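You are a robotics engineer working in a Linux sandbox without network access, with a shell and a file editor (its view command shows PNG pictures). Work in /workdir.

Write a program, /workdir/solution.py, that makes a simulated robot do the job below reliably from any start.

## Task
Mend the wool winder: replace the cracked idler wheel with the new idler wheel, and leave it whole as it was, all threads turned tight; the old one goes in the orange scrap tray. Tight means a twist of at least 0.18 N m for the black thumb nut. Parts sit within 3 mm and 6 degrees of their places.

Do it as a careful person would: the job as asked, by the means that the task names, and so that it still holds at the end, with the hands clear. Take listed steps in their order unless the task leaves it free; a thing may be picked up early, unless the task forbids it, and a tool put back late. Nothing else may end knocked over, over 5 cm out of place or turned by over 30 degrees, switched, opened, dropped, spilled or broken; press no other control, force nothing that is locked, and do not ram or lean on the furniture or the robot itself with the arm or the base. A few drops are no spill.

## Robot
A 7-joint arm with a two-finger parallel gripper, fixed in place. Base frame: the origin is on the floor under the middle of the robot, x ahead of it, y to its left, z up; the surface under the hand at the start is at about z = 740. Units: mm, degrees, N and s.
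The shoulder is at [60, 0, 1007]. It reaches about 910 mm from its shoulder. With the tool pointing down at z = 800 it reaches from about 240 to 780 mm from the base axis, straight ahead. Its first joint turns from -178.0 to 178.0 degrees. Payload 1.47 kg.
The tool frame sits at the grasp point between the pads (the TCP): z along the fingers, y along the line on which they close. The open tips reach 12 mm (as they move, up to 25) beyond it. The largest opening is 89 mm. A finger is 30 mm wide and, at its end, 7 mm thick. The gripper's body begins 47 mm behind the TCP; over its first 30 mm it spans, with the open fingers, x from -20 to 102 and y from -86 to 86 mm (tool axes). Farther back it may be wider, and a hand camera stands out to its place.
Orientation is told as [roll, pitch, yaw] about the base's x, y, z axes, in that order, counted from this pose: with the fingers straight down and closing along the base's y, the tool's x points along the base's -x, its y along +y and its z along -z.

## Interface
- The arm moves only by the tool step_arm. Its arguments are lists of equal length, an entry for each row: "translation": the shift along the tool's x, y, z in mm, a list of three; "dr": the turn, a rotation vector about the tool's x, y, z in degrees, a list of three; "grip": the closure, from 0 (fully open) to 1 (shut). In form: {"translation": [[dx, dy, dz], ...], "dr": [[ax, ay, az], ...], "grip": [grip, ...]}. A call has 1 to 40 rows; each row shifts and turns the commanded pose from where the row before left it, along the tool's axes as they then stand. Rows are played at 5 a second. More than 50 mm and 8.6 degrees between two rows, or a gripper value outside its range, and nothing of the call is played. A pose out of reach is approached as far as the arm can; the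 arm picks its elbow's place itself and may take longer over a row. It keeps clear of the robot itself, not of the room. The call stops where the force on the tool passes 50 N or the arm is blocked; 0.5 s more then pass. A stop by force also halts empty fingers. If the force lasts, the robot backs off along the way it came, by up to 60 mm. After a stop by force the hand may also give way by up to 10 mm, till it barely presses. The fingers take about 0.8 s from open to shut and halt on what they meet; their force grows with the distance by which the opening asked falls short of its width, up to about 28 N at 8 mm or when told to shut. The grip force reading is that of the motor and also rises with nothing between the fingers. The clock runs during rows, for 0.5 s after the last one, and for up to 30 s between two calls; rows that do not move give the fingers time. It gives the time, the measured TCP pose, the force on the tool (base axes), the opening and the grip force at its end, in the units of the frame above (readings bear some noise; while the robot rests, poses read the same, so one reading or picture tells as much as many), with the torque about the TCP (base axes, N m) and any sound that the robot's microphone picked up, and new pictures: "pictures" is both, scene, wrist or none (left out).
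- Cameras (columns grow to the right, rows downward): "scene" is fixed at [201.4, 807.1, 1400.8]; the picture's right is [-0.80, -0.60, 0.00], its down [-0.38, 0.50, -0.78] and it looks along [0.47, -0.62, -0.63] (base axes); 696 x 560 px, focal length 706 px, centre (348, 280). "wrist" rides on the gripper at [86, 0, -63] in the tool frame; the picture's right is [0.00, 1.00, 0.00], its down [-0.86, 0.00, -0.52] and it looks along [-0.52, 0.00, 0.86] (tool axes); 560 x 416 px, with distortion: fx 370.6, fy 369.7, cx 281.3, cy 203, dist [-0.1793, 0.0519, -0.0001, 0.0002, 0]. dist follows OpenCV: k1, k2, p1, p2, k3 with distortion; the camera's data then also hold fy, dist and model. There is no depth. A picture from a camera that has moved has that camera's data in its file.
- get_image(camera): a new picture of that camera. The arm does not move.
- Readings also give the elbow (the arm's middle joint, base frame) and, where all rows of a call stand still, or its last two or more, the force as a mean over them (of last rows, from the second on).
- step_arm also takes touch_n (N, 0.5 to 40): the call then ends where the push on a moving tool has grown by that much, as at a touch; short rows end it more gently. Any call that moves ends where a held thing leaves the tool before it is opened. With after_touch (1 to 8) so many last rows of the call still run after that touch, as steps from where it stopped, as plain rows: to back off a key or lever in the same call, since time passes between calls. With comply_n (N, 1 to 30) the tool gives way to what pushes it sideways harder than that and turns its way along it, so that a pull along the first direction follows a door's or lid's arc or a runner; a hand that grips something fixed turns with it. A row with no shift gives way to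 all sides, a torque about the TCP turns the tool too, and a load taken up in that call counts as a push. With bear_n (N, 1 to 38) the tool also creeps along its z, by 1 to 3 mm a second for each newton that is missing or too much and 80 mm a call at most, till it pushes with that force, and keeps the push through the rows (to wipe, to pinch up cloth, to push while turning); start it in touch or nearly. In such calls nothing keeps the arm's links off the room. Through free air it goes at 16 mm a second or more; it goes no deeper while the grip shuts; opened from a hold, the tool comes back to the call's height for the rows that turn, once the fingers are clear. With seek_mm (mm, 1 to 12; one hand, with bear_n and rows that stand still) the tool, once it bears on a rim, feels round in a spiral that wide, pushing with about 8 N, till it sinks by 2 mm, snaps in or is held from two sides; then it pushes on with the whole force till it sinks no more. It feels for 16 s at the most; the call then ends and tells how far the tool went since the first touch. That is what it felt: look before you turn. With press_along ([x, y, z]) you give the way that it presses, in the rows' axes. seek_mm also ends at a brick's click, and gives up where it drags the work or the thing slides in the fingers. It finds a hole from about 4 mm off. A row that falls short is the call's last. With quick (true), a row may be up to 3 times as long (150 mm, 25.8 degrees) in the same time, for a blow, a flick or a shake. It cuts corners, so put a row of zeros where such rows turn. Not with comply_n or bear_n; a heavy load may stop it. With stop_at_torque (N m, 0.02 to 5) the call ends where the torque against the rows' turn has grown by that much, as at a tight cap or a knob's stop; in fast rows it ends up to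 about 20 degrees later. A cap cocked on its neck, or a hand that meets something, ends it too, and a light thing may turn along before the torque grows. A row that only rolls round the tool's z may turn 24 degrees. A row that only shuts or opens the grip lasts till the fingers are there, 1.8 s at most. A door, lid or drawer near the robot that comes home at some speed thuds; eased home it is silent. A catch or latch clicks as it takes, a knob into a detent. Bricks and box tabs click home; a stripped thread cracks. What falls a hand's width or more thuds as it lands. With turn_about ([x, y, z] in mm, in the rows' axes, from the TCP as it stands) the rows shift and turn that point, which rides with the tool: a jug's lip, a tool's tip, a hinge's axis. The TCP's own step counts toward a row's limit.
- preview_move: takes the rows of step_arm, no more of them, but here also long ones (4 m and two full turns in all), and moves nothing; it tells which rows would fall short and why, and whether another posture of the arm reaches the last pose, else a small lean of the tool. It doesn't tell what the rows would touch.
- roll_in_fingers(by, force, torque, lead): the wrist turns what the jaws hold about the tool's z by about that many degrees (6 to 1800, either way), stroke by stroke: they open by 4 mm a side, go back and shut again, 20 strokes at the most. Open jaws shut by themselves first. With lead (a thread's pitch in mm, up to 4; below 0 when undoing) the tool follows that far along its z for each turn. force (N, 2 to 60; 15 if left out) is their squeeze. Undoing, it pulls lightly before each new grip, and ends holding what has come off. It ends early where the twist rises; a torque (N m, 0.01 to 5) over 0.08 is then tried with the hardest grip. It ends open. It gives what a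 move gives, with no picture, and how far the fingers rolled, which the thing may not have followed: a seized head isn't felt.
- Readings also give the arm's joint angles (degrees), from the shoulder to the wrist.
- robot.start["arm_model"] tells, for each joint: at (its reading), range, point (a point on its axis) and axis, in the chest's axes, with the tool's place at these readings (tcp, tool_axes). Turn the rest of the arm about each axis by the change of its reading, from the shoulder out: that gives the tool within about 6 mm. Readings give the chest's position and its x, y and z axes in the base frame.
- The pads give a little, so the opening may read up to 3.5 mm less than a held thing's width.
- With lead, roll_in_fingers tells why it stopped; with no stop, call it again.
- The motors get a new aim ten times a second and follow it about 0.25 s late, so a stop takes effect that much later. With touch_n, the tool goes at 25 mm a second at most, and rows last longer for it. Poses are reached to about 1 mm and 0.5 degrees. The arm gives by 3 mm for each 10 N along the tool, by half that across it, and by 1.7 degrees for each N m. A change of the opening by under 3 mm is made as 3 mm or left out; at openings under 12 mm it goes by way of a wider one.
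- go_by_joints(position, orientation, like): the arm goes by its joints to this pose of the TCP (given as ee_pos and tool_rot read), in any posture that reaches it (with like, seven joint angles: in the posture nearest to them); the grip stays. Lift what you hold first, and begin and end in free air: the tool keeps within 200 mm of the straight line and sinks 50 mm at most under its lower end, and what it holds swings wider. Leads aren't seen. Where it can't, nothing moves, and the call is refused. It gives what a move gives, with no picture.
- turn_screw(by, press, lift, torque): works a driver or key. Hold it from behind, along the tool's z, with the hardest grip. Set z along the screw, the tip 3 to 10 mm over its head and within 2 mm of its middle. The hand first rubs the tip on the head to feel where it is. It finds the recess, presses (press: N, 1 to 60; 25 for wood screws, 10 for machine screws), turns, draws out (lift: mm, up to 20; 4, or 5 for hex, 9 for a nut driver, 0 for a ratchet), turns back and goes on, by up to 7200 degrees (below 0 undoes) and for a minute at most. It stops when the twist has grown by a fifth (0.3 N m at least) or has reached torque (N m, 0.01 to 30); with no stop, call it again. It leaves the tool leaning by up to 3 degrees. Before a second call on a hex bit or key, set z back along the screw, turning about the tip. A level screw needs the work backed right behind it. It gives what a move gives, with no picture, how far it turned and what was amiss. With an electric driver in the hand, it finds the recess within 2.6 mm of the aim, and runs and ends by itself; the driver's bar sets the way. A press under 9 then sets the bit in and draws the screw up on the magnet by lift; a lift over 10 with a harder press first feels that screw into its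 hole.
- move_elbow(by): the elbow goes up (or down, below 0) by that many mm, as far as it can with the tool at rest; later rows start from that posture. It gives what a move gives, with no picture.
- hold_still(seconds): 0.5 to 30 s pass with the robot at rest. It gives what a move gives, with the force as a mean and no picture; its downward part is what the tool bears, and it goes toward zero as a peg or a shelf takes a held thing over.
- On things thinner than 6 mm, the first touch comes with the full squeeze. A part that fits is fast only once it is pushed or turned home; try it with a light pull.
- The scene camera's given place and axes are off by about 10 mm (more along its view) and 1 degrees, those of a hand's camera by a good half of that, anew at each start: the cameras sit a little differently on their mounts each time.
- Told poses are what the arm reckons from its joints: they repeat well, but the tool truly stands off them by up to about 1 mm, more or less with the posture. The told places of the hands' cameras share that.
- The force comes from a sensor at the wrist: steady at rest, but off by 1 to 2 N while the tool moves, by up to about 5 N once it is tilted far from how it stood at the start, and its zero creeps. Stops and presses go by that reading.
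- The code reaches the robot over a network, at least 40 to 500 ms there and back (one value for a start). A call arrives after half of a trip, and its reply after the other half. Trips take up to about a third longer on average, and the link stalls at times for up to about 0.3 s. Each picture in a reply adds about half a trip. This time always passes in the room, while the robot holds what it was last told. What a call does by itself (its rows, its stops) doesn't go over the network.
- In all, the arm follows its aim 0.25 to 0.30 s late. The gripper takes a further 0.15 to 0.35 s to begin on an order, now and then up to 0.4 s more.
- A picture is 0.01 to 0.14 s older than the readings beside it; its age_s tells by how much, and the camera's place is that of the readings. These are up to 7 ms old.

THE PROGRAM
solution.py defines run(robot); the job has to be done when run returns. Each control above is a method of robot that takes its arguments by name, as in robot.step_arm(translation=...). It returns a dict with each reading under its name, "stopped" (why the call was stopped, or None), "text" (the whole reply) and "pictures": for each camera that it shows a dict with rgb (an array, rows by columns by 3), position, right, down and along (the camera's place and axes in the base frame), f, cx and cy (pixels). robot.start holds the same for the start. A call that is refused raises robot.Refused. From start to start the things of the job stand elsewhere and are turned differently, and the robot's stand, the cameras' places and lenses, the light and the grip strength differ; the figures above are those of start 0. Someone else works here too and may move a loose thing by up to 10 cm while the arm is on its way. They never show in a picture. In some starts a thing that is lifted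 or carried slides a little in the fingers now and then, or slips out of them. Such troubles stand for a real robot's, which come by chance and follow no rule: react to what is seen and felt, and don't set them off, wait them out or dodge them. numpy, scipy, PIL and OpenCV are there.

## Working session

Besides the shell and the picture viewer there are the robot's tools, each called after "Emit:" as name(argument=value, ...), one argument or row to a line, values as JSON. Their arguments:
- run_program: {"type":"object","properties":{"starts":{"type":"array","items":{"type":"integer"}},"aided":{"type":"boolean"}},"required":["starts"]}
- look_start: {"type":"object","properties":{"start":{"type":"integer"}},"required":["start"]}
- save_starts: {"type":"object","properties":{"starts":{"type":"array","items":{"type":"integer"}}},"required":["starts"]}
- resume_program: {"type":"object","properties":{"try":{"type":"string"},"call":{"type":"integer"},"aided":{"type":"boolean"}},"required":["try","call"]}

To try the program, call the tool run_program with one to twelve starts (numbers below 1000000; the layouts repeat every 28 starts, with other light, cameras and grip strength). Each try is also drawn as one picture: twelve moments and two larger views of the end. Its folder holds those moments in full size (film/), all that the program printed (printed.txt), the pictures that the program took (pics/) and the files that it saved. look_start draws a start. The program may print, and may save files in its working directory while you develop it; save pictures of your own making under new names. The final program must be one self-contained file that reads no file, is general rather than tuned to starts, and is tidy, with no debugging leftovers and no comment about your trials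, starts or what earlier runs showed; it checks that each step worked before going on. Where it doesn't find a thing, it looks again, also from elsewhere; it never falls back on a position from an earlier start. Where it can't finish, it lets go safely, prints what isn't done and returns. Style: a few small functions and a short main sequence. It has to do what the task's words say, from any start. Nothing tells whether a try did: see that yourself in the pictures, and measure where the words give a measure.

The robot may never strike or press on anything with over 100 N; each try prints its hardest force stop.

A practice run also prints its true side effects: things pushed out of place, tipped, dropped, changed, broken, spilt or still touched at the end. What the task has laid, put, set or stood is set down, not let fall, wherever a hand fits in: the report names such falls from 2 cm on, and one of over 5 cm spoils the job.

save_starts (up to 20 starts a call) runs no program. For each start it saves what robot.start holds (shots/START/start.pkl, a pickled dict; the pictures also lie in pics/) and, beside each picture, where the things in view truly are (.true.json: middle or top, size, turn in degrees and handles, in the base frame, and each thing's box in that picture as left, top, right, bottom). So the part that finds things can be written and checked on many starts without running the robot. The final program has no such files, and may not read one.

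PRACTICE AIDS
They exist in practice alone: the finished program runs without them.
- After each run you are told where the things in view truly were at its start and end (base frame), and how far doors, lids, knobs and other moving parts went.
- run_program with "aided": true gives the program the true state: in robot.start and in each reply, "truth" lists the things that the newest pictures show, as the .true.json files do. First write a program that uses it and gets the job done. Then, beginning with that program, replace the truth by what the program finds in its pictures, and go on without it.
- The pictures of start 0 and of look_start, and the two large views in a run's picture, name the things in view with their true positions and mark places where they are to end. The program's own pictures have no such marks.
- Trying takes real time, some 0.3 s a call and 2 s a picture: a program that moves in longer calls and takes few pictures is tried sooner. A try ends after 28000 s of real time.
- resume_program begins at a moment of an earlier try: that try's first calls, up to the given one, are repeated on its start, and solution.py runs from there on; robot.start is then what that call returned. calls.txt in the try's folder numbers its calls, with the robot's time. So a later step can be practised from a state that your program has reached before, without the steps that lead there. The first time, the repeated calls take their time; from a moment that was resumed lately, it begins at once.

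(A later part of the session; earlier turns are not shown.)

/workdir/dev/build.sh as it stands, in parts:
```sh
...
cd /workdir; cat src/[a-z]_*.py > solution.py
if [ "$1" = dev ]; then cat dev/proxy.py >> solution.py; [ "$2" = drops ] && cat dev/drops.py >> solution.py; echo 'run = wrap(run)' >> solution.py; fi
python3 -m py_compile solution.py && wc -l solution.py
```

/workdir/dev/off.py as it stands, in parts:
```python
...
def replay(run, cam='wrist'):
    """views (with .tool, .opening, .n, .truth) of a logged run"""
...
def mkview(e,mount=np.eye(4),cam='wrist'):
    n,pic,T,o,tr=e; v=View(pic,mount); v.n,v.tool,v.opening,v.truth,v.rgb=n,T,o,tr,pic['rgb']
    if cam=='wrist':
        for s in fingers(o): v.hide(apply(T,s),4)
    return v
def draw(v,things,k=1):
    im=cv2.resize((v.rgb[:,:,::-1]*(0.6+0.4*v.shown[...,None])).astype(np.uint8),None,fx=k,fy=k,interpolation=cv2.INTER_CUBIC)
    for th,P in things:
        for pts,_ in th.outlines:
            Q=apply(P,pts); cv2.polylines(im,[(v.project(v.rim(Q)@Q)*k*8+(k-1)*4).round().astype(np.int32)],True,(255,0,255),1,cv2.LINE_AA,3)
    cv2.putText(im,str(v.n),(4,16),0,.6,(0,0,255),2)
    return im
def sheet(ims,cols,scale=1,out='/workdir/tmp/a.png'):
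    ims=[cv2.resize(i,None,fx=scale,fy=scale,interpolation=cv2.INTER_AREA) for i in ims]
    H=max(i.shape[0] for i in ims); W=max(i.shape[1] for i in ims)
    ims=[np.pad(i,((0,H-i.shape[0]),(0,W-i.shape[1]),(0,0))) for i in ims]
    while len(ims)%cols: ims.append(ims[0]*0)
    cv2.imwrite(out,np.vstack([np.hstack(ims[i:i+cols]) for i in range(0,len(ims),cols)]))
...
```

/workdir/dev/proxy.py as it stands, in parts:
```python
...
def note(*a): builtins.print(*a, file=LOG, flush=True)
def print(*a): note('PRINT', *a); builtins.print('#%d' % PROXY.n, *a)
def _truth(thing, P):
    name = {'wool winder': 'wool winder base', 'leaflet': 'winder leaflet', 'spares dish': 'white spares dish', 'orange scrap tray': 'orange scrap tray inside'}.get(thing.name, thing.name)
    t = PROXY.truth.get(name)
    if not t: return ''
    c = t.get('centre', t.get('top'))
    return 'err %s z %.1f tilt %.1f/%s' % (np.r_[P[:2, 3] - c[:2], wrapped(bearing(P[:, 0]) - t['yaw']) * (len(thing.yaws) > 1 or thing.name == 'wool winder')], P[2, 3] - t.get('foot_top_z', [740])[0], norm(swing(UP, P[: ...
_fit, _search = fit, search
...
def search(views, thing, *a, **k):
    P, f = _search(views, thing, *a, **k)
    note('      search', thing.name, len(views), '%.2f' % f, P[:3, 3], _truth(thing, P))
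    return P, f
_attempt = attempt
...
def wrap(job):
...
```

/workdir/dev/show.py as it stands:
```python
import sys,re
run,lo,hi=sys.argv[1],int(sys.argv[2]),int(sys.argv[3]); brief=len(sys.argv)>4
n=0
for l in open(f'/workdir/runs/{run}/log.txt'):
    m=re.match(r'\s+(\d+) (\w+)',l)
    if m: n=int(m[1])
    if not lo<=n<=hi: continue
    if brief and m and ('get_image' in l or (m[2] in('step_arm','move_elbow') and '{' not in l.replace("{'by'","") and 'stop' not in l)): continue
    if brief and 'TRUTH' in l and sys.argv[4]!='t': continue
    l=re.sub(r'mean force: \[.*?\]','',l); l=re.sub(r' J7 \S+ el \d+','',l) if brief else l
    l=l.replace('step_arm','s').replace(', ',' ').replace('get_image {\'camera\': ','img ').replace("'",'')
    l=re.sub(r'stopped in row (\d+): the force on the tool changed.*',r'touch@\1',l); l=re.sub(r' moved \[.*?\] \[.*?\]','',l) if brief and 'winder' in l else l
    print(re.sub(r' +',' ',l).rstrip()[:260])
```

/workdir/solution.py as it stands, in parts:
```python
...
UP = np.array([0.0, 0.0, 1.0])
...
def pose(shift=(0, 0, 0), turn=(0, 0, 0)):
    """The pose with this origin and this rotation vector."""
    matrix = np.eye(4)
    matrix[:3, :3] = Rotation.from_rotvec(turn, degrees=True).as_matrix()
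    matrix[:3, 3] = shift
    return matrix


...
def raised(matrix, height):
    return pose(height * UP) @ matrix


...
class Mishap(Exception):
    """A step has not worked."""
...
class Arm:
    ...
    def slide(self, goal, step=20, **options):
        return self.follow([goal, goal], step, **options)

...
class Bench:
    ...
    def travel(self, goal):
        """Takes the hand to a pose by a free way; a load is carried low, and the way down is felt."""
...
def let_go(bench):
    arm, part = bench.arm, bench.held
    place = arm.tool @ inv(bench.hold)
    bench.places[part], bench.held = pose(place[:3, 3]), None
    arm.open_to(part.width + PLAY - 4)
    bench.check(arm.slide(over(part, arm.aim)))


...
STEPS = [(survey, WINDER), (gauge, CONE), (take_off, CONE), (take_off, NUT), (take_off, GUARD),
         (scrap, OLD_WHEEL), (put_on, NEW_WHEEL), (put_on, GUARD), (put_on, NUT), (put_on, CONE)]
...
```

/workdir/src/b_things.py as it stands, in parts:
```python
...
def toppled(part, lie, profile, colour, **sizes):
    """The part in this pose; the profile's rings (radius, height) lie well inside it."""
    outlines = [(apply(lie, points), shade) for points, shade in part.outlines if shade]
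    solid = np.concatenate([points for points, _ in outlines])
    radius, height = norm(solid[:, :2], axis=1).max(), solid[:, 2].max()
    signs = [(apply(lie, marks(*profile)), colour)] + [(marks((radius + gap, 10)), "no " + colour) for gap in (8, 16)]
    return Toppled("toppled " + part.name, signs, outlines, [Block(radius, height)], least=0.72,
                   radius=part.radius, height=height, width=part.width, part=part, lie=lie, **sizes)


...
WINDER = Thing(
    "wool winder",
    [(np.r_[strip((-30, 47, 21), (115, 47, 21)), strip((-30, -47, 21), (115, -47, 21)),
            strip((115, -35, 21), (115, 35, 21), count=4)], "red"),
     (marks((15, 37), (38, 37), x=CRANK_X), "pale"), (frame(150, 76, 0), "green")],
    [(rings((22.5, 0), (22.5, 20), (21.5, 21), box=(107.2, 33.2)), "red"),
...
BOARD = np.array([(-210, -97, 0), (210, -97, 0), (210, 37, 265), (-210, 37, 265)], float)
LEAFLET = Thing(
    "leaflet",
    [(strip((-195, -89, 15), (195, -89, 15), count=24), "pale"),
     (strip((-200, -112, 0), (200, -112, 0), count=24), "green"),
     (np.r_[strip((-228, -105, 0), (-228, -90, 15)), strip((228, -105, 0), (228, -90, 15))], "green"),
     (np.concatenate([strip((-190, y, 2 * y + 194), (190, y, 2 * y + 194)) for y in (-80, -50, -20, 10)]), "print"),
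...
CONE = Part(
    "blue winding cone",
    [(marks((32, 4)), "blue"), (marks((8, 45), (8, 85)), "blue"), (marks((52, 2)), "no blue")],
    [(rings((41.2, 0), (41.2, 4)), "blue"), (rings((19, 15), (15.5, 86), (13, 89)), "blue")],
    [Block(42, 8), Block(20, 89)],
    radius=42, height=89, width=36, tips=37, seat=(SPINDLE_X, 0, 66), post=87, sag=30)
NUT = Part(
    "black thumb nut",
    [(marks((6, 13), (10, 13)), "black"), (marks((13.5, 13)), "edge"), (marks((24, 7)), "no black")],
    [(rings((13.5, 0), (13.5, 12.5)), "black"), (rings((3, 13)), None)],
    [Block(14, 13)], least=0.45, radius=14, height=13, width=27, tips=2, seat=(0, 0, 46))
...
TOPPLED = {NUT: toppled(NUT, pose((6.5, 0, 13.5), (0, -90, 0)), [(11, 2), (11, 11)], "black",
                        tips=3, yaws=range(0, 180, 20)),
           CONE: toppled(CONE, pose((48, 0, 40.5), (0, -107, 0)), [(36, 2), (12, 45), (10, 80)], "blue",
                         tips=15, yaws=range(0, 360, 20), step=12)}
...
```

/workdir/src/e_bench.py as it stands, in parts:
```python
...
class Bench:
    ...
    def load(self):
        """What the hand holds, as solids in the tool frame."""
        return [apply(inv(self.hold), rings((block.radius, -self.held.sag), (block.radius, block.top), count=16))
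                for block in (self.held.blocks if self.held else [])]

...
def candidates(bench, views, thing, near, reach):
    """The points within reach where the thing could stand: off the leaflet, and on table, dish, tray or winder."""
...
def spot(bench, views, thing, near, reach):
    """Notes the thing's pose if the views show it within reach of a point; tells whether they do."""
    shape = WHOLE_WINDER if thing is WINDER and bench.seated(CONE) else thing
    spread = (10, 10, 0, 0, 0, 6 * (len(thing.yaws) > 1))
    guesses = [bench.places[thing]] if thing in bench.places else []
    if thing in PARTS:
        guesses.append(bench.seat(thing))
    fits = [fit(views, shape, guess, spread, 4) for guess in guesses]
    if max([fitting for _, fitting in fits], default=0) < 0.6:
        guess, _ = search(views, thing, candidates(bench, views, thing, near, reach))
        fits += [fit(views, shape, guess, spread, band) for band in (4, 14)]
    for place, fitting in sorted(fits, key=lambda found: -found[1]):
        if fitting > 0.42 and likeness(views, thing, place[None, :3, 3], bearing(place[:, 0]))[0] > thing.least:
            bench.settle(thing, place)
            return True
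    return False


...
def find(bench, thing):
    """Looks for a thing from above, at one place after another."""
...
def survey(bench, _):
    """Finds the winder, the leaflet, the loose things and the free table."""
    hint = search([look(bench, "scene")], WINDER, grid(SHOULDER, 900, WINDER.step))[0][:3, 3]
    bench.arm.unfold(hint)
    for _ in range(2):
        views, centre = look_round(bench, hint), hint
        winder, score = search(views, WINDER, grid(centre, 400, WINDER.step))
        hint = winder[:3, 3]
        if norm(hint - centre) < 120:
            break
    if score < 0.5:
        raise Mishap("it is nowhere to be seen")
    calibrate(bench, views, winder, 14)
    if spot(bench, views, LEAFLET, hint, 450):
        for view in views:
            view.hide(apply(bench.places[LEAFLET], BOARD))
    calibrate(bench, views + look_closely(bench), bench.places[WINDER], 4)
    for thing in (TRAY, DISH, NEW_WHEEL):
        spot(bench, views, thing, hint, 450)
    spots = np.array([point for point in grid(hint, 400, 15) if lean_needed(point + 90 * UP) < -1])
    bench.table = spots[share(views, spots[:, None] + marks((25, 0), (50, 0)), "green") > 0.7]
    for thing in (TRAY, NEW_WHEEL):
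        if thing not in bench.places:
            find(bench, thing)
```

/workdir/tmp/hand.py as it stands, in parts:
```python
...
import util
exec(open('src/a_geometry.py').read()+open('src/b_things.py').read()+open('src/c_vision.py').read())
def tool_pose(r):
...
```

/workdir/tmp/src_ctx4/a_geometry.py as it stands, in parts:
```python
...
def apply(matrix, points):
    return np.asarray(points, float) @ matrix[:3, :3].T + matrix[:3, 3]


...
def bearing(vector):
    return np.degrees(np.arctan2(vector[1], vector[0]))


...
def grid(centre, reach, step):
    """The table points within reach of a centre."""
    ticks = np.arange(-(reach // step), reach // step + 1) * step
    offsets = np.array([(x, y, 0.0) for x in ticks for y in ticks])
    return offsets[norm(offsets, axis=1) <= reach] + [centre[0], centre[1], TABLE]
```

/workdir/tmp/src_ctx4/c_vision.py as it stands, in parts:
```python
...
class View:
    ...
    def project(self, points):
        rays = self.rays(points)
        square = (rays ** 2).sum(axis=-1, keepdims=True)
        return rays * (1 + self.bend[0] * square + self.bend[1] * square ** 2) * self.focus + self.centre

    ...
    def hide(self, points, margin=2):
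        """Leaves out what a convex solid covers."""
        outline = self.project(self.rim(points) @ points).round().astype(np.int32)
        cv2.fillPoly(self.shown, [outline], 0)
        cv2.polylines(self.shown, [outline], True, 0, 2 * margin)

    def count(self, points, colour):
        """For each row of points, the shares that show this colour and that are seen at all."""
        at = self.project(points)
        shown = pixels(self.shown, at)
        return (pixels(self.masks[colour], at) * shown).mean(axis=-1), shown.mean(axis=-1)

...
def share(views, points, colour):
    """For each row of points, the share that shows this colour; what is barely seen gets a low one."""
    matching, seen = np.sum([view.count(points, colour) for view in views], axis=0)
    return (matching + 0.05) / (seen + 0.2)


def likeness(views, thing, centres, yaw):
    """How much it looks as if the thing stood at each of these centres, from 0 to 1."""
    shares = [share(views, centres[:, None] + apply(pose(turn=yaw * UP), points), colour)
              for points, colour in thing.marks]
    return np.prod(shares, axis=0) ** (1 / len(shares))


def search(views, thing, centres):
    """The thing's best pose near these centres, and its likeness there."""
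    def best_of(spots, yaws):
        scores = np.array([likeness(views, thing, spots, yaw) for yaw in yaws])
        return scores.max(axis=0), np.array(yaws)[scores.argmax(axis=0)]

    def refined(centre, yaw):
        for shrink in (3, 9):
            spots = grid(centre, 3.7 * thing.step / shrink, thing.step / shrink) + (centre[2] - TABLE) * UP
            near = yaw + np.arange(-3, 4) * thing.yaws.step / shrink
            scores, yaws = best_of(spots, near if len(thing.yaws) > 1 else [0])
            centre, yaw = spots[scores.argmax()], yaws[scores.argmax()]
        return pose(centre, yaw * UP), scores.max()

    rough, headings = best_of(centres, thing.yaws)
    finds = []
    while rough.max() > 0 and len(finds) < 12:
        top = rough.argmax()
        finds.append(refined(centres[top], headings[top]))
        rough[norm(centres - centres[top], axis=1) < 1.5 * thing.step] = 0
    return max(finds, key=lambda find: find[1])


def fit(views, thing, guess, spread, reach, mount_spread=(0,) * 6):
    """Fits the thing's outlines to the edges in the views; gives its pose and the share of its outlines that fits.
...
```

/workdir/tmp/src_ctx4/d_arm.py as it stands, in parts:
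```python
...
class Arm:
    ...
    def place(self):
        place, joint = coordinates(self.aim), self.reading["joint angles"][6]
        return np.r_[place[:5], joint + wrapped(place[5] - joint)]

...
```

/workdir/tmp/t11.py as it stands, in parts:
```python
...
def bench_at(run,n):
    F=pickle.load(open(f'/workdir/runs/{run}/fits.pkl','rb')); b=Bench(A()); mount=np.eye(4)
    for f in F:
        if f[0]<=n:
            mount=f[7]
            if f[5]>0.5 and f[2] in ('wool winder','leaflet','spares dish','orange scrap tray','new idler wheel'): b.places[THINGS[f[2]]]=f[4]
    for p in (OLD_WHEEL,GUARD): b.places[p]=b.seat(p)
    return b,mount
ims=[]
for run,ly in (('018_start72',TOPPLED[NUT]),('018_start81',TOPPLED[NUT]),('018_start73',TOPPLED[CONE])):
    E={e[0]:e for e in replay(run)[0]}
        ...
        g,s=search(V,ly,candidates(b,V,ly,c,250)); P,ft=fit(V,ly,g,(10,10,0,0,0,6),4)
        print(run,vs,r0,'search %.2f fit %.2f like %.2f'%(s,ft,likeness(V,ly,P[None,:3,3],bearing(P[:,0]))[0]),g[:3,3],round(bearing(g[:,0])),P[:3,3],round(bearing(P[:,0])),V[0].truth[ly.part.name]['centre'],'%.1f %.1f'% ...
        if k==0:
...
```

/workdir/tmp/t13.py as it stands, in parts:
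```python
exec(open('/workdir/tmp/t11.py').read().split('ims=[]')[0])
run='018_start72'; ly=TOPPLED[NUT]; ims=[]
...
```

View /workdir/tmp/a.png

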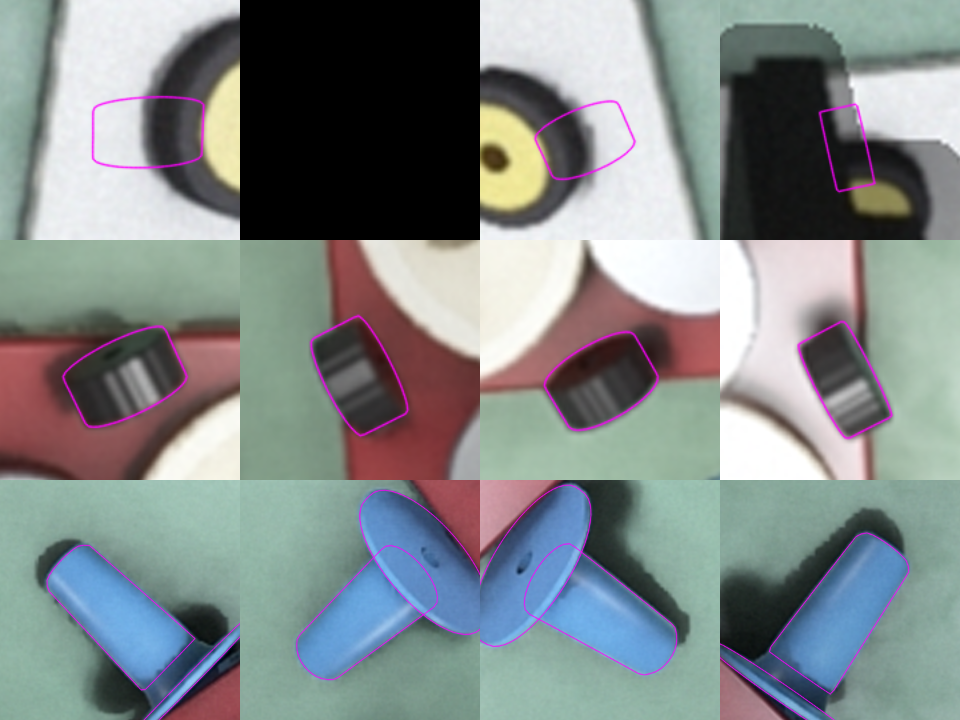

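```bash
cd /workdir && python3 - <<'E'
def sub(f, a, b):
    s=open(f).read(); assert s.count(a)==1,(f,a,s.count(a)); open(f,'w').write(s.replace(a,b))
B,C,E,F='src/b_things.py','src/c_vision.py','src/e_bench.py','src/f_job.py'
sub(B,"least=0.72,","least=0.68,")
sub(C,'''    """The thing's best pose near these centres, and its likeness there."""''','''    """The thing's likeliest poses near these centres, the best first."""''')
sub(C,"    return max(finds, key=lambda find: find[1])","    return [place for place, _ in sorted(finds, key=lambda find: -find[1])]")
sub(E,"""        guess, _ = search(views, thing, candidates(bench, views, thing, near, reach))
        fits += [fit(views, shape, guess, spread, band) for band in (4, 14)]
""","""        best, *others = search(views, thing, candidates(bench, views, thing, near, reach))[:6]
        fits += [fit(views, shape, best, spread, band) for band in (4, 14)]
        fits += [found for found in (fit(views, shape, guess, spread, 4) for guess in others) if found[1] > 0.65]
""")
sub(E,"""        if fitting > 0.42 and likeness(views, thing, place[None, :3, 3], bearing(place[:, 0]))[0] > thing.least:""",
"""        if fitting > 0.42 and resembles(views, thing, place) > thing.least:""")
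sub(E,"""        winder, score = search(views, WINDER, grid(centre, 400, WINDER.step))
""","""        winder = search(views, WINDER, grid(centre, 400, WINDER.step))[0]
""")
sub(E,"    if score < 0.5:\n","    if resembles(views, WINDER, winder) < 0.5:\n")
sub(C,'''def search(views, thing, centres):''','''def resembles(views, thing, place):
    return likeness(views, thing, place[None, :3, 3], bearing(place[:, 0]))[0]


def search(views, thing, centres):''')
sub('dev/proxy.py',"""    P, f = _search(views, thing, *a, **k)
    note('      search', thing.name, len(views), '%.2f' % f, P[:3, 3], _truth(thing, P))
    return P, f""","""    r = _search(views, thing, *a, **k); P = r[0]; f = resembles(views, thing, P)
    note('      search', thing.name, len(views), '%.2f' % f, P[:3, 3], _truth(thing, P))
    return r""")
E
grep -n "search(" src/*.py
cat > tmp/t14.py <<'E'
exec(open('/workdir/tmp/t11.py').read().split('ims=[]')[0])
for run,ly in (('018_start72',TOPPLED[NUT]),('018_start81',TOPPLED[NUT]),('018_start73',TOPPLED[CONE])):
    E={e[0]:e for e in replay(run)[0]}
    F=[f for f in pickle.load(open(f'/workdir/runs/{run}/fits.pkl','rb')) if f[2]==ly.part.name and len(f[1])==4]
    for vs in sorted({tuple(f[1]) for f in F})[:4]:
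        b,m=bench_at(run,vs[0]); V=[mkview(E[i],m) for i in vs]
        for v in V: v.hide(apply(b.places[LEAFLET],BOARD))
        c=np.mean([v.tool[:3,3] for v in V],axis=0); t=time.time()
        r0=spot(b,V,ly.part,c,450); P0=b.places.pop(ly.part,None); r1=spot(b,V,ly,c,250)
        print(run,vs,r0 and P0[:3,3],r1 and (b.places[ly][:3,3],round(bearing(b.places[ly][:,0]))),V[0].truth[ly.part.name]['centre'],'%.1f'%(time.time()-t))
E
python3 tmp/t14.py; dev/build.sh dev
```

```text
src/c_vision.py:150:def search(views, thing, centres):
src/e_bench.py:189:        best, *others = search(views, thing, candidates(bench, views, thing, near, reach))[:6]
src/e_bench.py:203:    yield search(scene, thing, candidates(bench, scene, thing, winder[:3, 3], 480))[0][:3, 3]
src/e_bench.py:238:    hint = search([look(bench, "scene")], WINDER, grid(SHOULDER, 900, WINDER.step))[0][:3, 3]
src/e_bench.py:242:        winder = search(views, WINDER, grid(centre, 400, WINDER.step))[0]
018_start72 (86, 88, 90, 92) False (array([563. , 383.4, 740. ]), 138) [562.0, 384.0, 753.0] 3.0
018_start72 (95, 97, 99, 101) False False [562.0, 384.0, 753.0] 3.5
018_start72 (103, 105, 107, 109) [560.8 388.3 740. ] False [562.0, 384.0, 753.0] 2.6
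018_start72 (119, 121, 123, 125) False (array([562.7, 383. , 740. ]), 138) [562.0, 384.0, 753.0] 3.4
018_start81 (76, 78, 80, 82) False (array([605.9, 302.5, 761. ]), 9) [606.0, 303.0, 775.0] 2.6
018_start81 (85, 87, 89, 91) False (array([606.1, 302.4, 761. ]), 9) [606.0, 303.0, 775.0] 3.0
018_start81 (93, 95, 97, 99) False (array([606.9, 291.2, 761. ]), 166) [606.0, 303.0, 775.0] 2.5
018_start81 (101, 103, 105, 107) [604.6 300.7 761. ] (array([606.1, 302.4, 761. ]), 156) [606.0, 303.0, 775.0] 2.1
018_start73 (63, 65, 67, 69) False (array([578.5, 186. , 740. ]), 28) [582.0, 189.0, 767.0] 3.3
018_start73 (72, 74, 76, 78) False (array([578.5, 186.1, 740. ]), 28) [582.0, 189.0, 767.0] 3.4
018_start73 (80, 82, 84, 86) False (array([578.6, 185.8, 740. ]), 28) [582.0, 189.0, 767.0] 4.1
018_start73 (88, 90, 92, 94) False False [582.0, 189.0, 767.0] 3.1
1220 solution.py
```

```bash
cd /workdir && cat > dev/topple.py <<'E'

# ---- development: lay cone and nut on their sides when they are first parked
_park = park; LAID = set()
def park(bench):
    part = bench.held
    if part in (CONE, NUT) and part not in LAID:
        LAID.add(part)
        bench.hold = pose((part.radius + (0 if part is CONE else 12)) * UP, (0, 70, 0)) @ bench.hold
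        keep = set_down
        def drop(bench, tool):
            bench.travel(raised(tool, 25)); bench.arm.slide(raised(tool, -8), step=1.5, touch_n=2.5); let_go(bench)
        globals()['set_down'] = drop
        try: _park(bench)
        finally: globals()['set_down'] = keep
        del bench.places[part]
        raise Mishap('LAID')
    _park(bench)
del STEPS[4:]
E
cat > dev/build.sh <<'E'
#!/bin/bash
# build.sh [dev [drops|topple]]
cd /workdir; cat src/[a-z]_*.py > solution.py
if [ "$1" = dev ]; then cat dev/proxy.py >> solution.py; [ -n "$2" ] && cat dev/$2.py >> solution.py; echo 'run = wrap(run)' >> solution.py; fi
python3 -m py_compile solution.py && wc -l solution.py
E
dev/build.sh dev topple
```

```text
1238 solution.py
```

Emit:
run_program(
  starts=[84,85,86,87,88,89],
  aided=true,
)

```text
start 84: the program ran to its end; ended at 720 s after 222 calls; force stops 0; side effects: none; picture: runs/019_start84/film.png
truly, at the start (base frame, mm): wool winder base middle [675.0, 313.0, 791.0], turned -97.0 degrees; crank wheel middle [684.0, 387.0, 784.0], turned -97.0 degrees; cone spindle middle [670.0, 265.0, 795.0], turned -97.0 degrees; new idler wheel middle [632.0, 583.0, 751.0], turned -91.0 degrees; wheel guard middle [675.0, 313.0, 782.0], turned -97.0 degrees; blue winding cone middle [670.0, 265.0, 850.0], turned -97.0 degrees; black thumb nut middle [675.0, 313.0, 793.0], turned -97.0 degrees; cracked idler wheel middle [675.0, 313.0, 770.0], turned -97.0 degrees; orange scrap tray inside top [642.0, 62.0, 744.0], turned -99.0 degrees
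truly, at the end (base frame, mm): wool winder base middle [675.0, 313.0, 791.0], turned -97.0 degrees; crank wheel middle [684.0, 387.0, 784.0], turned -97.0 degrees; cone spindle middle [670.0, 265.0, 795.0], turned -97.0 degrees; new idler wheel middle [632.0, 583.0, 751.0], turned -91.0 degrees; wheel guard middle [675.0, 313.0, 782.0], turned -97.0 degrees; blue winding cone middle [541.0, 311.0, 784.0], turned -92.0 degrees; black thumb nut middle [571.0, 401.0, 746.0], turned -36.0 degrees; cracked idler wheel middle [675.0, 313.0, 770.0], turned -97.0 degrees; orange scrap tray inside top [642.0, 62.0, 744.0], turned -99.0 degrees; white spares dish middle [632.0, 583.0, 744.0], turned -91.0 degrees; winder leaflet middle [868.0, 374.0, 873.0], turned -88.0 degrees
#50 blue winding cone: LAID
#119 black thumb nut: LAID
#165 black thumb nut: the black thumb nut is nowhere to be seen
#223 real 906.8068339824677 cpu 32.445984145

start 85: the program ran to its end; ended at 810 s after 240 calls; force stops 0; side effects: none; picture: runs/019_start85/film.png
truly, at the start (base frame, mm): wool winder base middle [650.0, 232.0, 791.0], turned -92.0 degrees; crank wheel middle [652.0, 307.0, 784.0], turned -92.0 degrees; cone spindle middle [649.0, 184.0, 795.0], turned -92.0 degrees; new idler wheel middle [583.0, 470.0, 751.0], turned -59.0 degrees; wheel guard middle [650.0, 232.0, 782.0], turned -92.0 degrees; blue winding cone middle [649.0, 184.0, 850.0], turned -92.0 degrees; black thumb nut middle [650.0, 232.0, 793.0], turned -92.0 degrees; cracked idler wheel middle [650.0, 232.0, 770.0], turned -92.0 degrees; orange scrap tray inside top [620.0, -39.0, 744.0], turned -113.0 degrees
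truly, at the end (base frame, mm): wool winder base middle [650.0, 232.0, 791.0], turned -92.0 degrees; crank wheel middle [652.0, 307.0, 784.0], turned -92.0 degrees; cone spindle middle [649.0, 184.0, 795.0], turned -92.0 degrees; new idler wheel middle [583.0, 470.0, 751.0], turned -59.0 degrees; wheel guard middle [650.0, 232.0, 782.0], turned -92.0 degrees; blue winding cone middle [516.0, 218.0, 784.0], turned -109.0 degrees; black thumb nut middle [547.0, 323.0, 746.0], turned 33.0 degrees; cracked idler wheel middle [650.0, 232.0, 770.0], turned -92.0 degrees; orange scrap tray inside top [620.0, -39.0, 744.0], turned -113.0 degrees; white spares dish middle [583.0, 470.0, 744.0], turned -59.0 degrees; winder leaflet middle [845.0, 359.0, 873.0], turned -89.0 degrees
#50 blue winding cone: LAID
#121 black thumb nut: LAID
#184 black thumb nut: it was not between the fingers
#241 real 955.7466015815735 cpu 34.769503592

start 86: the program ran to its end; ended at 667 s after 225 calls; force stops 0; side effects: none; picture: runs/019_start86/film.png
truly, at the start (base frame, mm): wool winder base middle [676.0, 344.0, 791.0], turned -91.0 degrees; crank wheel middle [678.0, 418.0, 784.0], turned -91.0 degrees; cone spindle middle [675.0, 295.0, 795.0], turned -91.0 degrees; new idler wheel middle [613.0, 639.0, 751.0], turned -66.0 degrees; wheel guard middle [676.0, 344.0, 782.0], turned -91.0 degrees; blue winding cone middle [675.0, 295.0, 850.0], turned -91.0 degrees; black thumb nut middle [676.0, 344.0, 793.0], turned -91.0 degrees; cracked idler wheel middle [676.0, 344.0, 770.0], turned -91.0 degrees; orange scrap tray inside top [659.0, 86.0, 744.0], turned -96.0 degrees; orange scrap tray middle [659.0, 86.0, 755.0], turned -96.0 degrees
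truly, at the end (base frame, mm): wool winder base middle [676.0, 344.0, 791.0], turned -91.0 degrees; crank wheel middle [678.0, 418.0, 784.0], turned -91.0 degrees; cone spindle middle [675.0, 295.0, 795.0], turned -92.0 degrees; new idler wheel middle [613.0, 639.0, 751.0], turned -66.0 degrees; wheel guard middle [676.0, 344.0, 782.0], turned -91.0 degrees; blue winding cone middle [539.0, 311.0, 784.0], turned -90.0 degrees; black thumb nut middle [570.0, 416.0, 746.0], turned -26.0 degrees; cracked idler wheel middle [676.0, 344.0, 770.0], turned -91.0 degrees; orange scrap tray inside top [659.0, 86.0, 744.0], turned -96.0 degrees; white spares dish middle [613.0, 639.0, 744.0], turned -66.0 degrees; winder leaflet middle [881.0, 283.0, 873.0], turned -83.0 degrees
#50 blue winding cone: LAID
#122 black thumb nut: LAID
#168 black thumb nut: the black thumb nut is nowhere to be seen
#226 real 859.8558280467987 cpu 33.463634031

start 87: the program ran to its end; ended at 544 s after 169 calls; force stops 0; side effects: none; picture: runs/019_start87/film.png
truly, at the start (base frame, mm): wool winder base middle [628.0, -5.0, 791.0], turned -75.0 degrees; crank wheel middle [608.0, 67.0, 784.0], turned -75.0 degrees; cone spindle middle [641.0, -51.0, 795.0], turned -75.0 degrees; new idler wheel middle [585.0, 258.0, 751.0], turned -118.0 degrees; wheel guard middle [628.0, -5.0, 782.0], turned -75.0 degrees; blue winding cone middle [641.0, -51.0, 850.0], turned -75.0 degrees; black thumb nut middle [628.0, -5.0, 793.0], turned -75.0 degrees; cracked idler wheel middle [628.0, -5.0, 770.0], turned -75.0 degrees; orange scrap tray inside top [646.0, -238.0, 744.0], turned -84.0 degrees
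truly, at the end (base frame, mm): wool winder base middle [628.0, -5.0, 791.0], turned -75.0 degrees; crank wheel middle [608.0, 67.0, 784.0], turned -75.0 degrees; cone spindle middle [641.0, -51.0, 795.0], turned -75.0 degrees; new idler wheel middle [585.0, 258.0, 751.0], turned -118.0 degrees; wheel guard middle [628.0, -5.0, 782.0], turned -74.0 degrees; blue winding cone middle [508.0, -81.0, 784.0], turned -57.0 degrees; black thumb nut middle [508.0, 24.0, 746.0], turned 35.0 degrees; cracked idler wheel middle [628.0, -5.0, 770.0], turned -75.0 degrees; orange scrap tray inside top [646.0, -238.0, 744.0], turned -84.0 degrees; white spares dish middle [585.0, 258.0, 744.0], turned -118.0 degrees; winder leaflet middle [874.0, 34.0, 873.0], turned -90.0 degrees; orange scrap tray middle [646.0, -238.0, 755.0], turned -84.0 degrees
#51 blue winding cone: LAID
#121 black thumb nut: LAID
#170 real 747.4695456027985 cpu 22.462123519

start 88: the program ran to its end; ended at 564 s after 169 calls; force stops 0; side effects: none; picture: runs/019_start88/film.png
truly, at the start (base frame, mm): wool winder base middle [690.0, 312.0, 791.0], turned -71.0 degrees; crank wheel middle [666.0, 383.0, 784.0], turned -71.0 degrees; cone spindle middle [706.0, 266.0, 795.0], turned -71.0 degrees; new idler wheel middle [632.0, 562.0, 751.0], turned -73.0 degrees; wheel guard middle [690.0, 312.0, 782.0], turned -71.0 degrees; blue winding cone middle [706.0, 266.0, 850.0], turned -71.0 degrees; black thumb nut middle [690.0, 312.0, 793.0], turned -71.0 degrees; cracked idler wheel middle [690.0, 312.0, 770.0], turned -71.0 degrees; orange scrap tray inside top [674.0, 61.0, 744.0], turned -115.0 degrees; orange scrap tray middle [674.0, 61.0, 755.0], turned -115.0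 degrees
truly, at the end (base frame, mm): 
#50 blue winding cone: LAID
#121 black thumb nut: LAID
#170 real 733.3906378746033 cpu 22.408677401

start 89: the program ran to its end; ended at 569 s after 167 calls; force stops 0; side effects: none; picture: runs/019_start89/film.png
truly, at the start (base frame, mm): wool winder base middle [679.0, 292.0, 791.0], turned -97.0 degrees; crank wheel middle [688.0, 366.0, 784.0], turned -97.0 degrees; cone spindle middle [674.0, 244.0, 795.0], turned -97.0 degrees; new idler wheel middle [617.0, 525.0, 751.0], turned -94.0 degrees; wheel guard middle [679.0, 292.0, 782.0], turned -97.0 degrees; blue winding cone middle [674.0, 244.0, 850.0], turned -97.0 degrees; black thumb nut middle [679.0, 292.0, 793.0], turned -97.0 degrees; cracked idler wheel middle [679.0, 292.0, 770.0], turned -97.0 degrees; orange scrap tray inside top [605.0, -2.0, 744.0], turned -105.0 degrees; orange scrap tray middle [605.0, -2.0, 755.0], turned -105.0 degrees
truly, at the end (base frame, mm): wool winder base middle [679.0, 292.0, 791.0], turned -97.0 degrees; crank wheel middle [688.0, 366.0, 784.0], turned -97.0 degrees; cone spindle middle [674.0, 244.0, 795.0], turned -96.0 degrees; new idler wheel middle [617.0, 525.0, 751.0], turned -94.0 degrees; wheel guard middle [679.0, 292.0, 782.0], turned -97.0 degrees; blue winding cone middle [545.0, 295.0, 784.0], turned -56.0 degrees; black thumb nut middle [561.0, 207.0, 746.0], turned 15.0 degrees; cracked idler wheel middle [679.0, 292.0, 770.0], turned -97.0 degrees; orange scrap tray inside top [605.0, -2.0, 744.0], turned -105.0 degrees; orange scrap tray middle [605.0, -2.0, 755.0], turned -105.0 degrees; winder leaflet middle [886.0, 328.0, 873.0], turned -91.0 degrees
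#50 blue winding cone: LAID
#119 black thumb nut: LAID
#168 real 777.1743462085724 cpu 22.61166616
```

```bash
cd /workdir; for s in 84 85 86 87 88 89; do echo == $s; python3 dev/show.py 019_start$s 45 250 t | grep -E "PRINT|SPOT (top|black|blue)|tilt [1-9][0-9]" | grep -v " fit \| search " | cut -c1-140 | head -24; done
```

```text
== 84
 TRUTH moved blue winding cone [541.0 269.0 823.0] -> [541.0 269.0 795.0] tilt 70
 TRUTH moved blue winding cone [541.0 269.0 795.0] -> [547.0 275.0 767.0] tilt 107
PRINT blue winding cone: LAID
 SPOT blue winding cone False
 SPOT toppled blue winding cone True like 0.92
 TRUTH moved blue winding cone [545.0 275.0 767.0] -> [546.0 275.0 822.0] tilt 107
 TRUTH moved blue winding cone [546.0 275.0 822.0] -> [547.0 285.0 846.0] tilt 35
 TRUTH moved blue winding cone [547.0 285.0 846.0] -> [548.0 284.0 799.0] tilt 35
 SPOT blue winding cone True like 0.77 err [-0.2 -0.5 0. ] z 0.0 tilt 0.0/0
 TRUTH moved black thumb nut [675.0 312.0 819.0] -> [601.0 374.0 851.0] tilt 51
 TRUTH moved black thumb nut [601.0 374.0 851.0] -> [566.0 400.0 859.0] tilt 72
 TRUTH moved black thumb nut [566.0 400.0 859.0] -> [566.0 401.0 793.0] tilt 72
 TRUTH moved black thumb nut [566.0 401.0 793.0] -> [565.0 402.0 760.0] tilt 72
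 TRUTH moved black thumb nut [565.0 402.0 760.0] -> [560.0 397.0 753.0] tilt 90
PRINT black thumb nut: LAID
 SPOT black thumb nut False
 SPOT toppled black thumb nut False
 SPOT black thumb nut False
 SPOT black thumb nut False
 SPOT black thumb nut False
 SPOT black thumb nut False
PRINT black thumb nut: the black thumb nut is nowhere to be seen
 SPOT black thumb nut False
 SPOT toppled black thumb nut True like 0.70
== 85
 TRUTH moved blue winding cone [516.0 176.0 823.0] -> [516.0 177.0 795.0] tilt 70
 TRUTH moved blue winding cone [516.0 177.0 795.0] -> [524.0 176.0 767.0] tilt 107
PRINT blue winding cone: LAID
 SPOT blue winding cone False
 SPOT toppled blue winding cone True like 0.92
 TRUTH moved blue winding cone [523.0 176.0 767.0] -> [523.0 176.0 822.0] tilt 107
 TRUTH moved blue winding cone [523.0 176.0 822.0] -> [516.0 177.0 845.0] tilt 35
 TRUTH moved blue winding cone [516.0 176.0 845.0] -> [516.0 175.0 799.0] tilt 35
 SPOT blue winding cone True like 0.81 err [0.6 0. 0. ] z 0.0 tilt 0.0/0
 TRUTH moved black thumb nut [650.0 232.0 821.0] -> [581.0 279.0 851.0] tilt 45
 TRUTH moved black thumb nut [581.0 279.0 851.0] -> [539.0 308.0 858.0] tilt 70
 TRUTH moved black thumb nut [539.0 308.0 858.0] -> [539.0 308.0 793.0] tilt 70
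 TRUTH moved black thumb nut [539.0 308.0 793.0] -> [539.0 309.0 761.0] tilt 70
 TRUTH moved black thumb nut [539.0 309.0 761.0] -> [535.0 303.0 753.0] tilt 90
PRINT black thumb nut: LAID
 SPOT black thumb nut False
 SPOT toppled black thumb nut False
 SPOT black thumb nut False
 SPOT black thumb nut True like 0.69 err [95.3 13.2 -0. ] z 41.0 tilt 0.0/90
 SPOT black thumb nut False
 SPOT black thumb nut False
 SPOT black thumb nut False
 SPOT black thumb nut True like 0.69 err [92.8 14. -0. ] z 41.0 tilt 0.0/90
PRINT black thumb nut: it was not between the fingers
== 86
 TRUTH moved blue winding cone [539.0 283.0 823.0] -> [539.0 283.0 795.0] tilt 70
 TRUTH moved blue winding cone [539.0 283.0 795.0] -> [546.0 277.0 767.0] tilt 107
PRINT blue winding cone: LAID
 SPOT blue winding cone False
 SPOT toppled blue winding cone True like 0.92
 TRUTH moved blue winding cone [545.0 277.0 767.0] -> [545.0 277.0 822.0] tilt 107
 TRUTH moved blue winding cone [545.0 277.0 822.0] -> [545.0 285.0 846.0] tilt 35
 TRUTH moved blue winding cone [545.0 284.0 846.0] -> [545.0 284.0 799.0] tilt 35
 SPOT blue winding cone True like 0.77 err [0.1 0.1 0. ] z 0.0 tilt 0.0/0
 SPOT blue winding cone True like 0.78 err [-0.1 -0.1 0. ] z 0.0 tilt 0.0/0
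 TRUTH moved black thumb nut [676.0 343.0 818.0] -> [606.0 378.0 849.0] tilt 44
 TRUTH moved black thumb nut [606.0 378.0 849.0] -> [563.0 400.0 857.0] tilt 69
 TRUTH moved black thumb nut [563.0 400.0 857.0] -> [563.0 401.0 792.0] tilt 69
 TRUTH moved black thumb nut [563.0 401.0 792.0] -> [563.0 400.0 759.0] tilt 69
 TRUTH moved black thumb nut [563.0 400.0 759.0] -> [558.0 395.0 753.0] tilt 90
PRINT black thumb nut: LAID
 SPOT black thumb nut False
 SPOT toppled black thumb nut False
 SPOT black thumb nut False
 SPOT black thumb nut False
 SPOT black thumb nut False
 SPOT black thumb nut False
PRINT black thumb nut: the black thumb nut is nowhere to be seen
 SPOT black thumb nut False
== 87
 TRUTH moved blue winding cone [507.0 -122.0 920.0] -> [507.0 -122.0 824.0] tilt 70
 TRUTH moved blue winding cone [507.0 -122.0 824.0] -> [508.0 -123.0 795.0] tilt 70
 TRUTH moved blue winding cone [508.0 -123.0 795.0] -> [500.0 -121.0 767.0] tilt 107
PRINT blue winding cone: LAID
 SPOT blue winding cone False
 SPOT toppled blue winding cone True like 0.92
 TRUTH moved blue winding cone [500.0 -121.0 767.0] -> [500.0 -121.0 821.0] tilt 107
 TRUTH moved blue winding cone [500.0 -121.0 821.0] -> [514.0 -106.0 844.0] tilt 35
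 TRUTH moved blue winding cone [513.0 -107.0 844.0] -> [513.0 -108.0 799.0] tilt 35
 SPOT blue winding cone True like 0.77 err [ 0.3 -0.9 0. ] z 0.0 tilt 0.0/0
 TRUTH moved black thumb nut [628.0 -4.0 820.0] -> [541.0 14.0 851.0] tilt 50
 TRUTH moved black thumb nut [541.0 14.0 851.0] -> [499.0 21.0 857.0] tilt 71
 TRUTH moved black thumb nut [499.0 21.0 857.0] -> [500.0 22.0 793.0] tilt 71
 TRUTH moved black thumb nut [500.0 22.0 793.0] -> [499.0 22.0 758.0] tilt 71
 TRUTH moved black thumb nut [499.0 22.0 758.0] -> [496.0 15.0 753.0] tilt 90
PRINT black thumb nut: LAID
 SPOT black thumb nut False
 SPOT toppled black thumb nut True like 0.77
 TRUTH moved black thumb nut [496.0 14.0 753.0] -> [496.0 14.0 808.0] tilt 90
 TRUTH moved black thumb nut [496.0 14.0 808.0] -> [511.0 24.0 816.0] tilt 145
 TRUTH moved black thumb nut [511.0 24.0 816.0] -> [510.0 24.0 779.0] tilt 145
 TRUTH moved black thumb nut [510.0 24.0 779.0] -> [511.0 23.0 759.0] tilt 145
 SPOT black thumb nut True like 0.82 err [-12.2 -1.6 -0. ] z -3.0 tilt 0.0/145
 TRUTH moved black thumb nut [511.0 23.0 759.0] -> [499.0 22.0 747.0] tilt 180
== 88
 TRUTH moved blue winding cone [572.0 224.0 823.0] -> [572.0 225.0 795.0] tilt 70
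 TRUTH moved blue winding cone [572.0 225.0 795.0] -> [569.0 215.0 767.0] tilt 107
PRINT blue winding cone: LAID
 SPOT blue winding cone False
 SPOT toppled blue winding cone True like 0.93
 TRUTH moved blue winding cone [569.0 214.0 767.0] -> [569.0 214.0 822.0] tilt 107
 TRUTH moved blue winding cone [569.0 214.0 822.0] -> [582.0 210.0 846.0] tilt 34
 TRUTH moved blue winding cone [582.0 210.0 845.0] -> [583.0 209.0 799.0] tilt 35
 SPOT blue winding cone True like 0.80 err [-0.1 1.3 0. ] z -0.0 tilt 0.0/0
 TRUTH moved black thumb nut [691.0 312.0 819.0] -> [599.0 330.0 851.0] tilt 47
 TRUTH moved black thumb nut [599.0 330.0 851.0] -> [556.0 338.0 858.0] tilt 68
 TRUTH moved black thumb nut [556.0 338.0 858.0] -> [556.0 338.0 792.0] tilt 68
 TRUTH moved black thumb nut [556.0 338.0 792.0] -> [556.0 339.0 762.0] tilt 68
 TRUTH moved black thumb nut [556.0 339.0 762.0] -> [548.0 339.0 753.0] tilt 90
PRINT black thumb nut: LAID
 SPOT black thumb nut False
 SPOT toppled black thumb nut True like 0.75
 TRUTH moved black thumb nut [548.0 339.0 753.0] -> [548.0 339.0 809.0] tilt 90
 TRUTH moved black thumb nut [548.0 339.0 809.0] -> [565.0 342.0 816.0] tilt 145
 TRUTH moved black thumb nut [565.0 342.0 816.0] -> [564.0 341.0 780.0] tilt 145
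 TRUTH moved black thumb nut [564.0 341.0 780.0] -> [565.0 342.0 760.0] tilt 145
 TRUTH moved black thumb nut [565.0 342.0 760.0] -> [561.0 338.0 746.0] tilt 180
 SPOT black thumb nut True like 0.87 err [-1.1 0.2 0. ] z 0.0 tilt 0.0/180
 TRUTH moved black thumb nut [561.0 337.0 747.0] -> [561.0 338.0 761.0] tilt 180
== 89
 TRUTH moved blue winding cone [545.0 260.0 820.0] -> [545.0 261.0 795.0] tilt 68
 TRUTH moved blue winding cone [545.0 261.0 795.0] -> [538.0 248.0 767.0] tilt 107
PRINT blue winding cone: LAID
 SPOT blue winding cone False
 SPOT toppled blue winding cone True like 0.93
 TRUTH moved blue winding cone [536.0 248.0 767.0] -> [537.0 248.0 822.0] tilt 107
 TRUTH moved blue winding cone [537.0 248.0 822.0] -> [552.0 270.0 846.0] tilt 35
 TRUTH moved blue winding cone [552.0 269.0 846.0] -> [552.0 268.0 799.0] tilt 35
 SPOT blue winding cone True like 0.76 err [-0.4 0. 0. ] z 0.0 tilt 0.0/0
 TRUTH moved black thumb nut [679.0 292.0 820.0] -> [559.0 198.0 883.0] tilt 71
 TRUTH moved black thumb nut [559.0 198.0 883.0] -> [559.0 199.0 793.0] tilt 70
 TRUTH moved black thumb nut [559.0 199.0 793.0] -> [559.0 200.0 761.0] tilt 70
 TRUTH moved black thumb nut [559.0 200.0 761.0] -> [554.0 196.0 753.0] tilt 90
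PRINT black thumb nut: LAID
 SPOT black thumb nut False
 SPOT toppled black thumb nut True like 0.83
 TRUTH moved black thumb nut [554.0 196.0 753.0] -> [553.0 196.0 808.0] tilt 90
 TRUTH moved black thumb nut [553.0 196.0 808.0] -> [560.0 204.0 811.0] tilt 61
 TRUTH moved black thumb nut [560.0 204.0 811.0] -> [563.0 206.0 814.0] tilt 35
 TRUTH moved black thumb nut [563.0 206.0 814.0] -> [563.0 207.0 778.0] tilt 35
 TRUTH moved black thumb nut [563.0 207.0 778.0] -> [563.0 207.0 758.0] tilt 35
 SPOT black thumb nut True like 0.86 err [-0.6 -1. -0. ] z 0.0 tilt 0.0/0
PRINT real 777.1743462085724 cpu 22.61166616
```

```bash
cd /workdir && python3 dev/show.py 019_start85 120 186 b | grep -E "fit|search|SPOT|PRINT|touch@" | cut -c1-120 | awk 'NR<=22 || /True|search|touch@|PRINT/' | head -60; cat > tmp/t13.py <<'E'
exec(open('/workdir/tmp/t11.py').read().split('ims=[]')[0])
ly=TOPPLED[NUT]; ims=[]
for run,c in (('019_start84',(560,397)),('019_start85',(535,303)),('019_start86',(558,395))):
    E={e[0]:e for e in replay(run)[0]}
    F=[f for f in pickle.load(open(f'/workdir/runs/{run}/fits.pkl','rb')) if f[2]==ly.name and len(f[1])==4]
    vs=F[0][1]
    b,m=bench_at(run,vs[0]); V=[mkview(E[i],m) for i in vs]
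    for v in V: v.hide(apply(b.places[LEAFLET],BOARD))
    P,ft=max((fit(V,ly,pose((*c,740),y*UP),(10,10,0,0,0,6),4) for y in range(0,180,20)),key=lambda x:x[1])
    print(run,P[:3,3],round(bearing(P[:,0])),'fit %.2f'%ft,[ '%.2f'%share(V,apply(P,p)[None],c)[0] for p,c in ly.marks])
    print([(f[4][:2,3].round().tolist(),round(bearing(f[3][:,0])),round(f[5],2)) for f in F if f[1]==vs])
    for v in V:
        im=draw(v,[(ly,P)],3); x,y=np.clip((v.project(P[:3,3])*3).astype(int),0,1200); r=110
        ims.append(np.pad(im,((200,200),(200,200),(0,0)))[y+200-r:y+200+r,x+200-r:x+200+r])
sheet(ims,4)
E
python3 tmp/t13.py
```

```text
PRINT black thumb nut: LAID
 fit black thumb nut 4 0.09 [651.9 232.6 786. ] moved [-1.5 0.7 0. ] [0. 0. 0.] err [116.9 -70.4 -0. ] z 50.0 tilt 0.0/9
 search black thumb nut 4 0.74 [535.7 303.1 740. ] err [ 0.7 0.1 -0. ] z 4.0 tilt 0.0/90
 fit black thumb nut 4 0.28 [535.5 302.3 740. ] moved [-0.3 -0.8 0. ] [0. 0. 0.] err [ 0.5 -0.7 -0. ] z 4.0 tilt 0.0/90
 fit black thumb nut 4 0.34 [533.7 301.6 740. ] moved [-2. -1.5 0. ] [0. 0. 0.] err [-1.3 -1.4 -0. ] z 4.0 tilt 0.0/90
 fit black thumb nut 4 0.31 [576.2 443.9 758. ] moved [1.1 0.8 0. ] [0. 0. 0.] err [ 41.2 140.9 -0. ] z 22.0 tilt 0.0/90
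 fit black thumb nut 4 0.37 [631. 306.7 777. ] moved [-0.8 0.3 0. ] [0. 0. 0.] err [96. 3.7 -0. ] z 41.0 tilt 0.0/90
 fit black thumb nut 4 0.22 [586.4 439.1 758. ] moved [-0.6 0. 0. ] [0. 0. 0.] err [ 51.4 136.1 -0. ] z 22.0 tilt 0.0/90
 fit black thumb nut 4 0.24 [560.4 449.7 758. ] moved [-0. -0.7 0. ] [0. 0. 0.] err [ 25.4 146.7 -0. ] z 22.0 tilt 0.0/9
 fit black thumb nut 4 0.18 [207.3 200.1 740. ] moved [ 4.2 -2.3 0. ] [0. 0. 0.] err [-327.7 -102.9 -0. ] z 4.0 tilt 0.0
 SPOT black thumb nut False
 search toppled black thumb nut 4 0.77 [569.7 441.1 744. ]
 fit toppled black thumb nut 4 0.21 [566.8 440.2 744. ] moved [2.8 1.3 0. ] [ 0. 0. -6.8]
 fit toppled black thumb nut 4 0.22 [565.9 440.8 744. ] moved [3.8 0.8 0. ] [ 0. 0. -8.1]
 fit toppled black thumb nut 4 0.34 [587.8 443.7 758. ] moved [3.1 1. 0. ] [0. 0. 2.2]
 fit toppled black thumb nut 4 0.23 [592.2 437.9 744. ] moved [ 0.2 -0.7 0. ] [ 0. 0. -1.6]
 fit toppled black thumb nut 4 0.35 [563.4 450.4 758. ] moved [ 2.8 -1. 0. ] [ 0. 0. -5.7]
 fit toppled black thumb nut 4 0.23 [606.5 447.7 744. ] moved [-2.6 0.8 0. ] [ 0. 0. -12.]
 fit toppled black thumb nut 4 0.23 [600.1 449.7 758. ] moved [-0.9 -0.9 0. ] [ 0. 0. -1.1]
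 SPOT toppled black thumb nut False
 fit black thumb nut 4 0.07 [648.8 232.6 786. ] moved [-1.3 -2.4 0. ] [0. 0. 0.] err [113.8 -70.4 -0. ] z 50.0 tilt 0.0/
 search black thumb nut 4 0.74 [535.6 303.3 740. ] err [ 0.6 0.3 -0. ] z 4.0 tilt 0.0/90
 search black thumb nut 1 0.81 [ 543.1 -116.8 740. ] err [ 8.1 -419.8 -0. ] z 4.0 tilt 0.0/90
 search black thumb nut 4 0.71 [629.1 317.2 777. ] err [94.1 14.2 -0. ] z 41.0 tilt 0.0/90
 SPOT black thumb nut True like 0.69 err [95.3 13.2 -0. ] z 41.0 tilt 0.0/90
 search black thumb nut 1 0.73 [582.9 438.2 758. ] err [ 47.9 135.2 -0. ] z 22.0 tilt 0.0/90
 search black thumb nut 4 0.75 [536.9 302.2 740. ] err [ 1.9 -0.8 -0. ] z 4.0 tilt 0.0/90
 search black thumb nut 1 0.78 [779.8 -97.5 740. ] err [ 244.8 -400.5 -0. ] z 4.0 tilt 0.0/90
 search black thumb nut 4 0.65 [ 698.5 -364.8 740. ] err [ 163.5 -667.8 -0. ] z 4.0 tilt 0.0/90
 search black thumb nut 4 0.78 [582.7 433.9 744. ] err [ 47.7 130.9 -0. ] z 8.0 tilt 0.0/90
 SPOT black thumb nut True like 0.69 err [92.8 14. -0. ] z 41.0 tilt 0.0/90
PRINT black thumb nut: it was not between the fingers
019_start84 [559.2 397.2 740. ] -2 fit 0.69 ['0.40', '0.96', '0.96']
[([611.0, 559.0], 36, np.float64(0.26)), ([612.0, 560.0], 36, np.float64(0.28)), ([620.0, 552.0], -2, np.float64(0.22)), ([629.0, 553.0], 109, np.float64(0.34)), ([607.0, 557.0], 158, np.float64(0.22)), ([640.0, 560.0], 133, np.float64(0.38)), ([652.0, 572.0], 180, np.float64(0.42))]
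019_start85 [535.8 303.3 740. ] -7 fit 0.58 ['0.40', '0.96', '0.96']
[([567.0, 440.0], 171, np.float64(0.21)), ([566.0, 441.0], 171, np.float64(0.22)), ([588.0, 444.0], 124, np.float64(0.34)), ([592.0, 438.0], 29, np.float64(0.23)), ([563.0, 450.0], 20, np.float64(0.35)), ([607.0, 448.0], 64, np.float64(0.23)), ([600.0, 450.0], -11, np.float64(0.23))]
019_start86 [557.3 394.8 740. ] -4 fit 0.67 ['0.42', '0.96', '0.96']
[([599.0, 607.0], 171, np.float64(0.27)), ([598.0, 607.0], 171, np.float64(0.27)), ([595.0, 609.0], 164, np.float64(0.22)), ([606.0, 605.0], 4, np.float64(0.26)), ([582.0, 627.0], 102, np.float64(0.23)), ([633.0, 613.0], 51, np.float64(0.25)), ([581.0, 639.0], 82, np.float64(0.21))]
```

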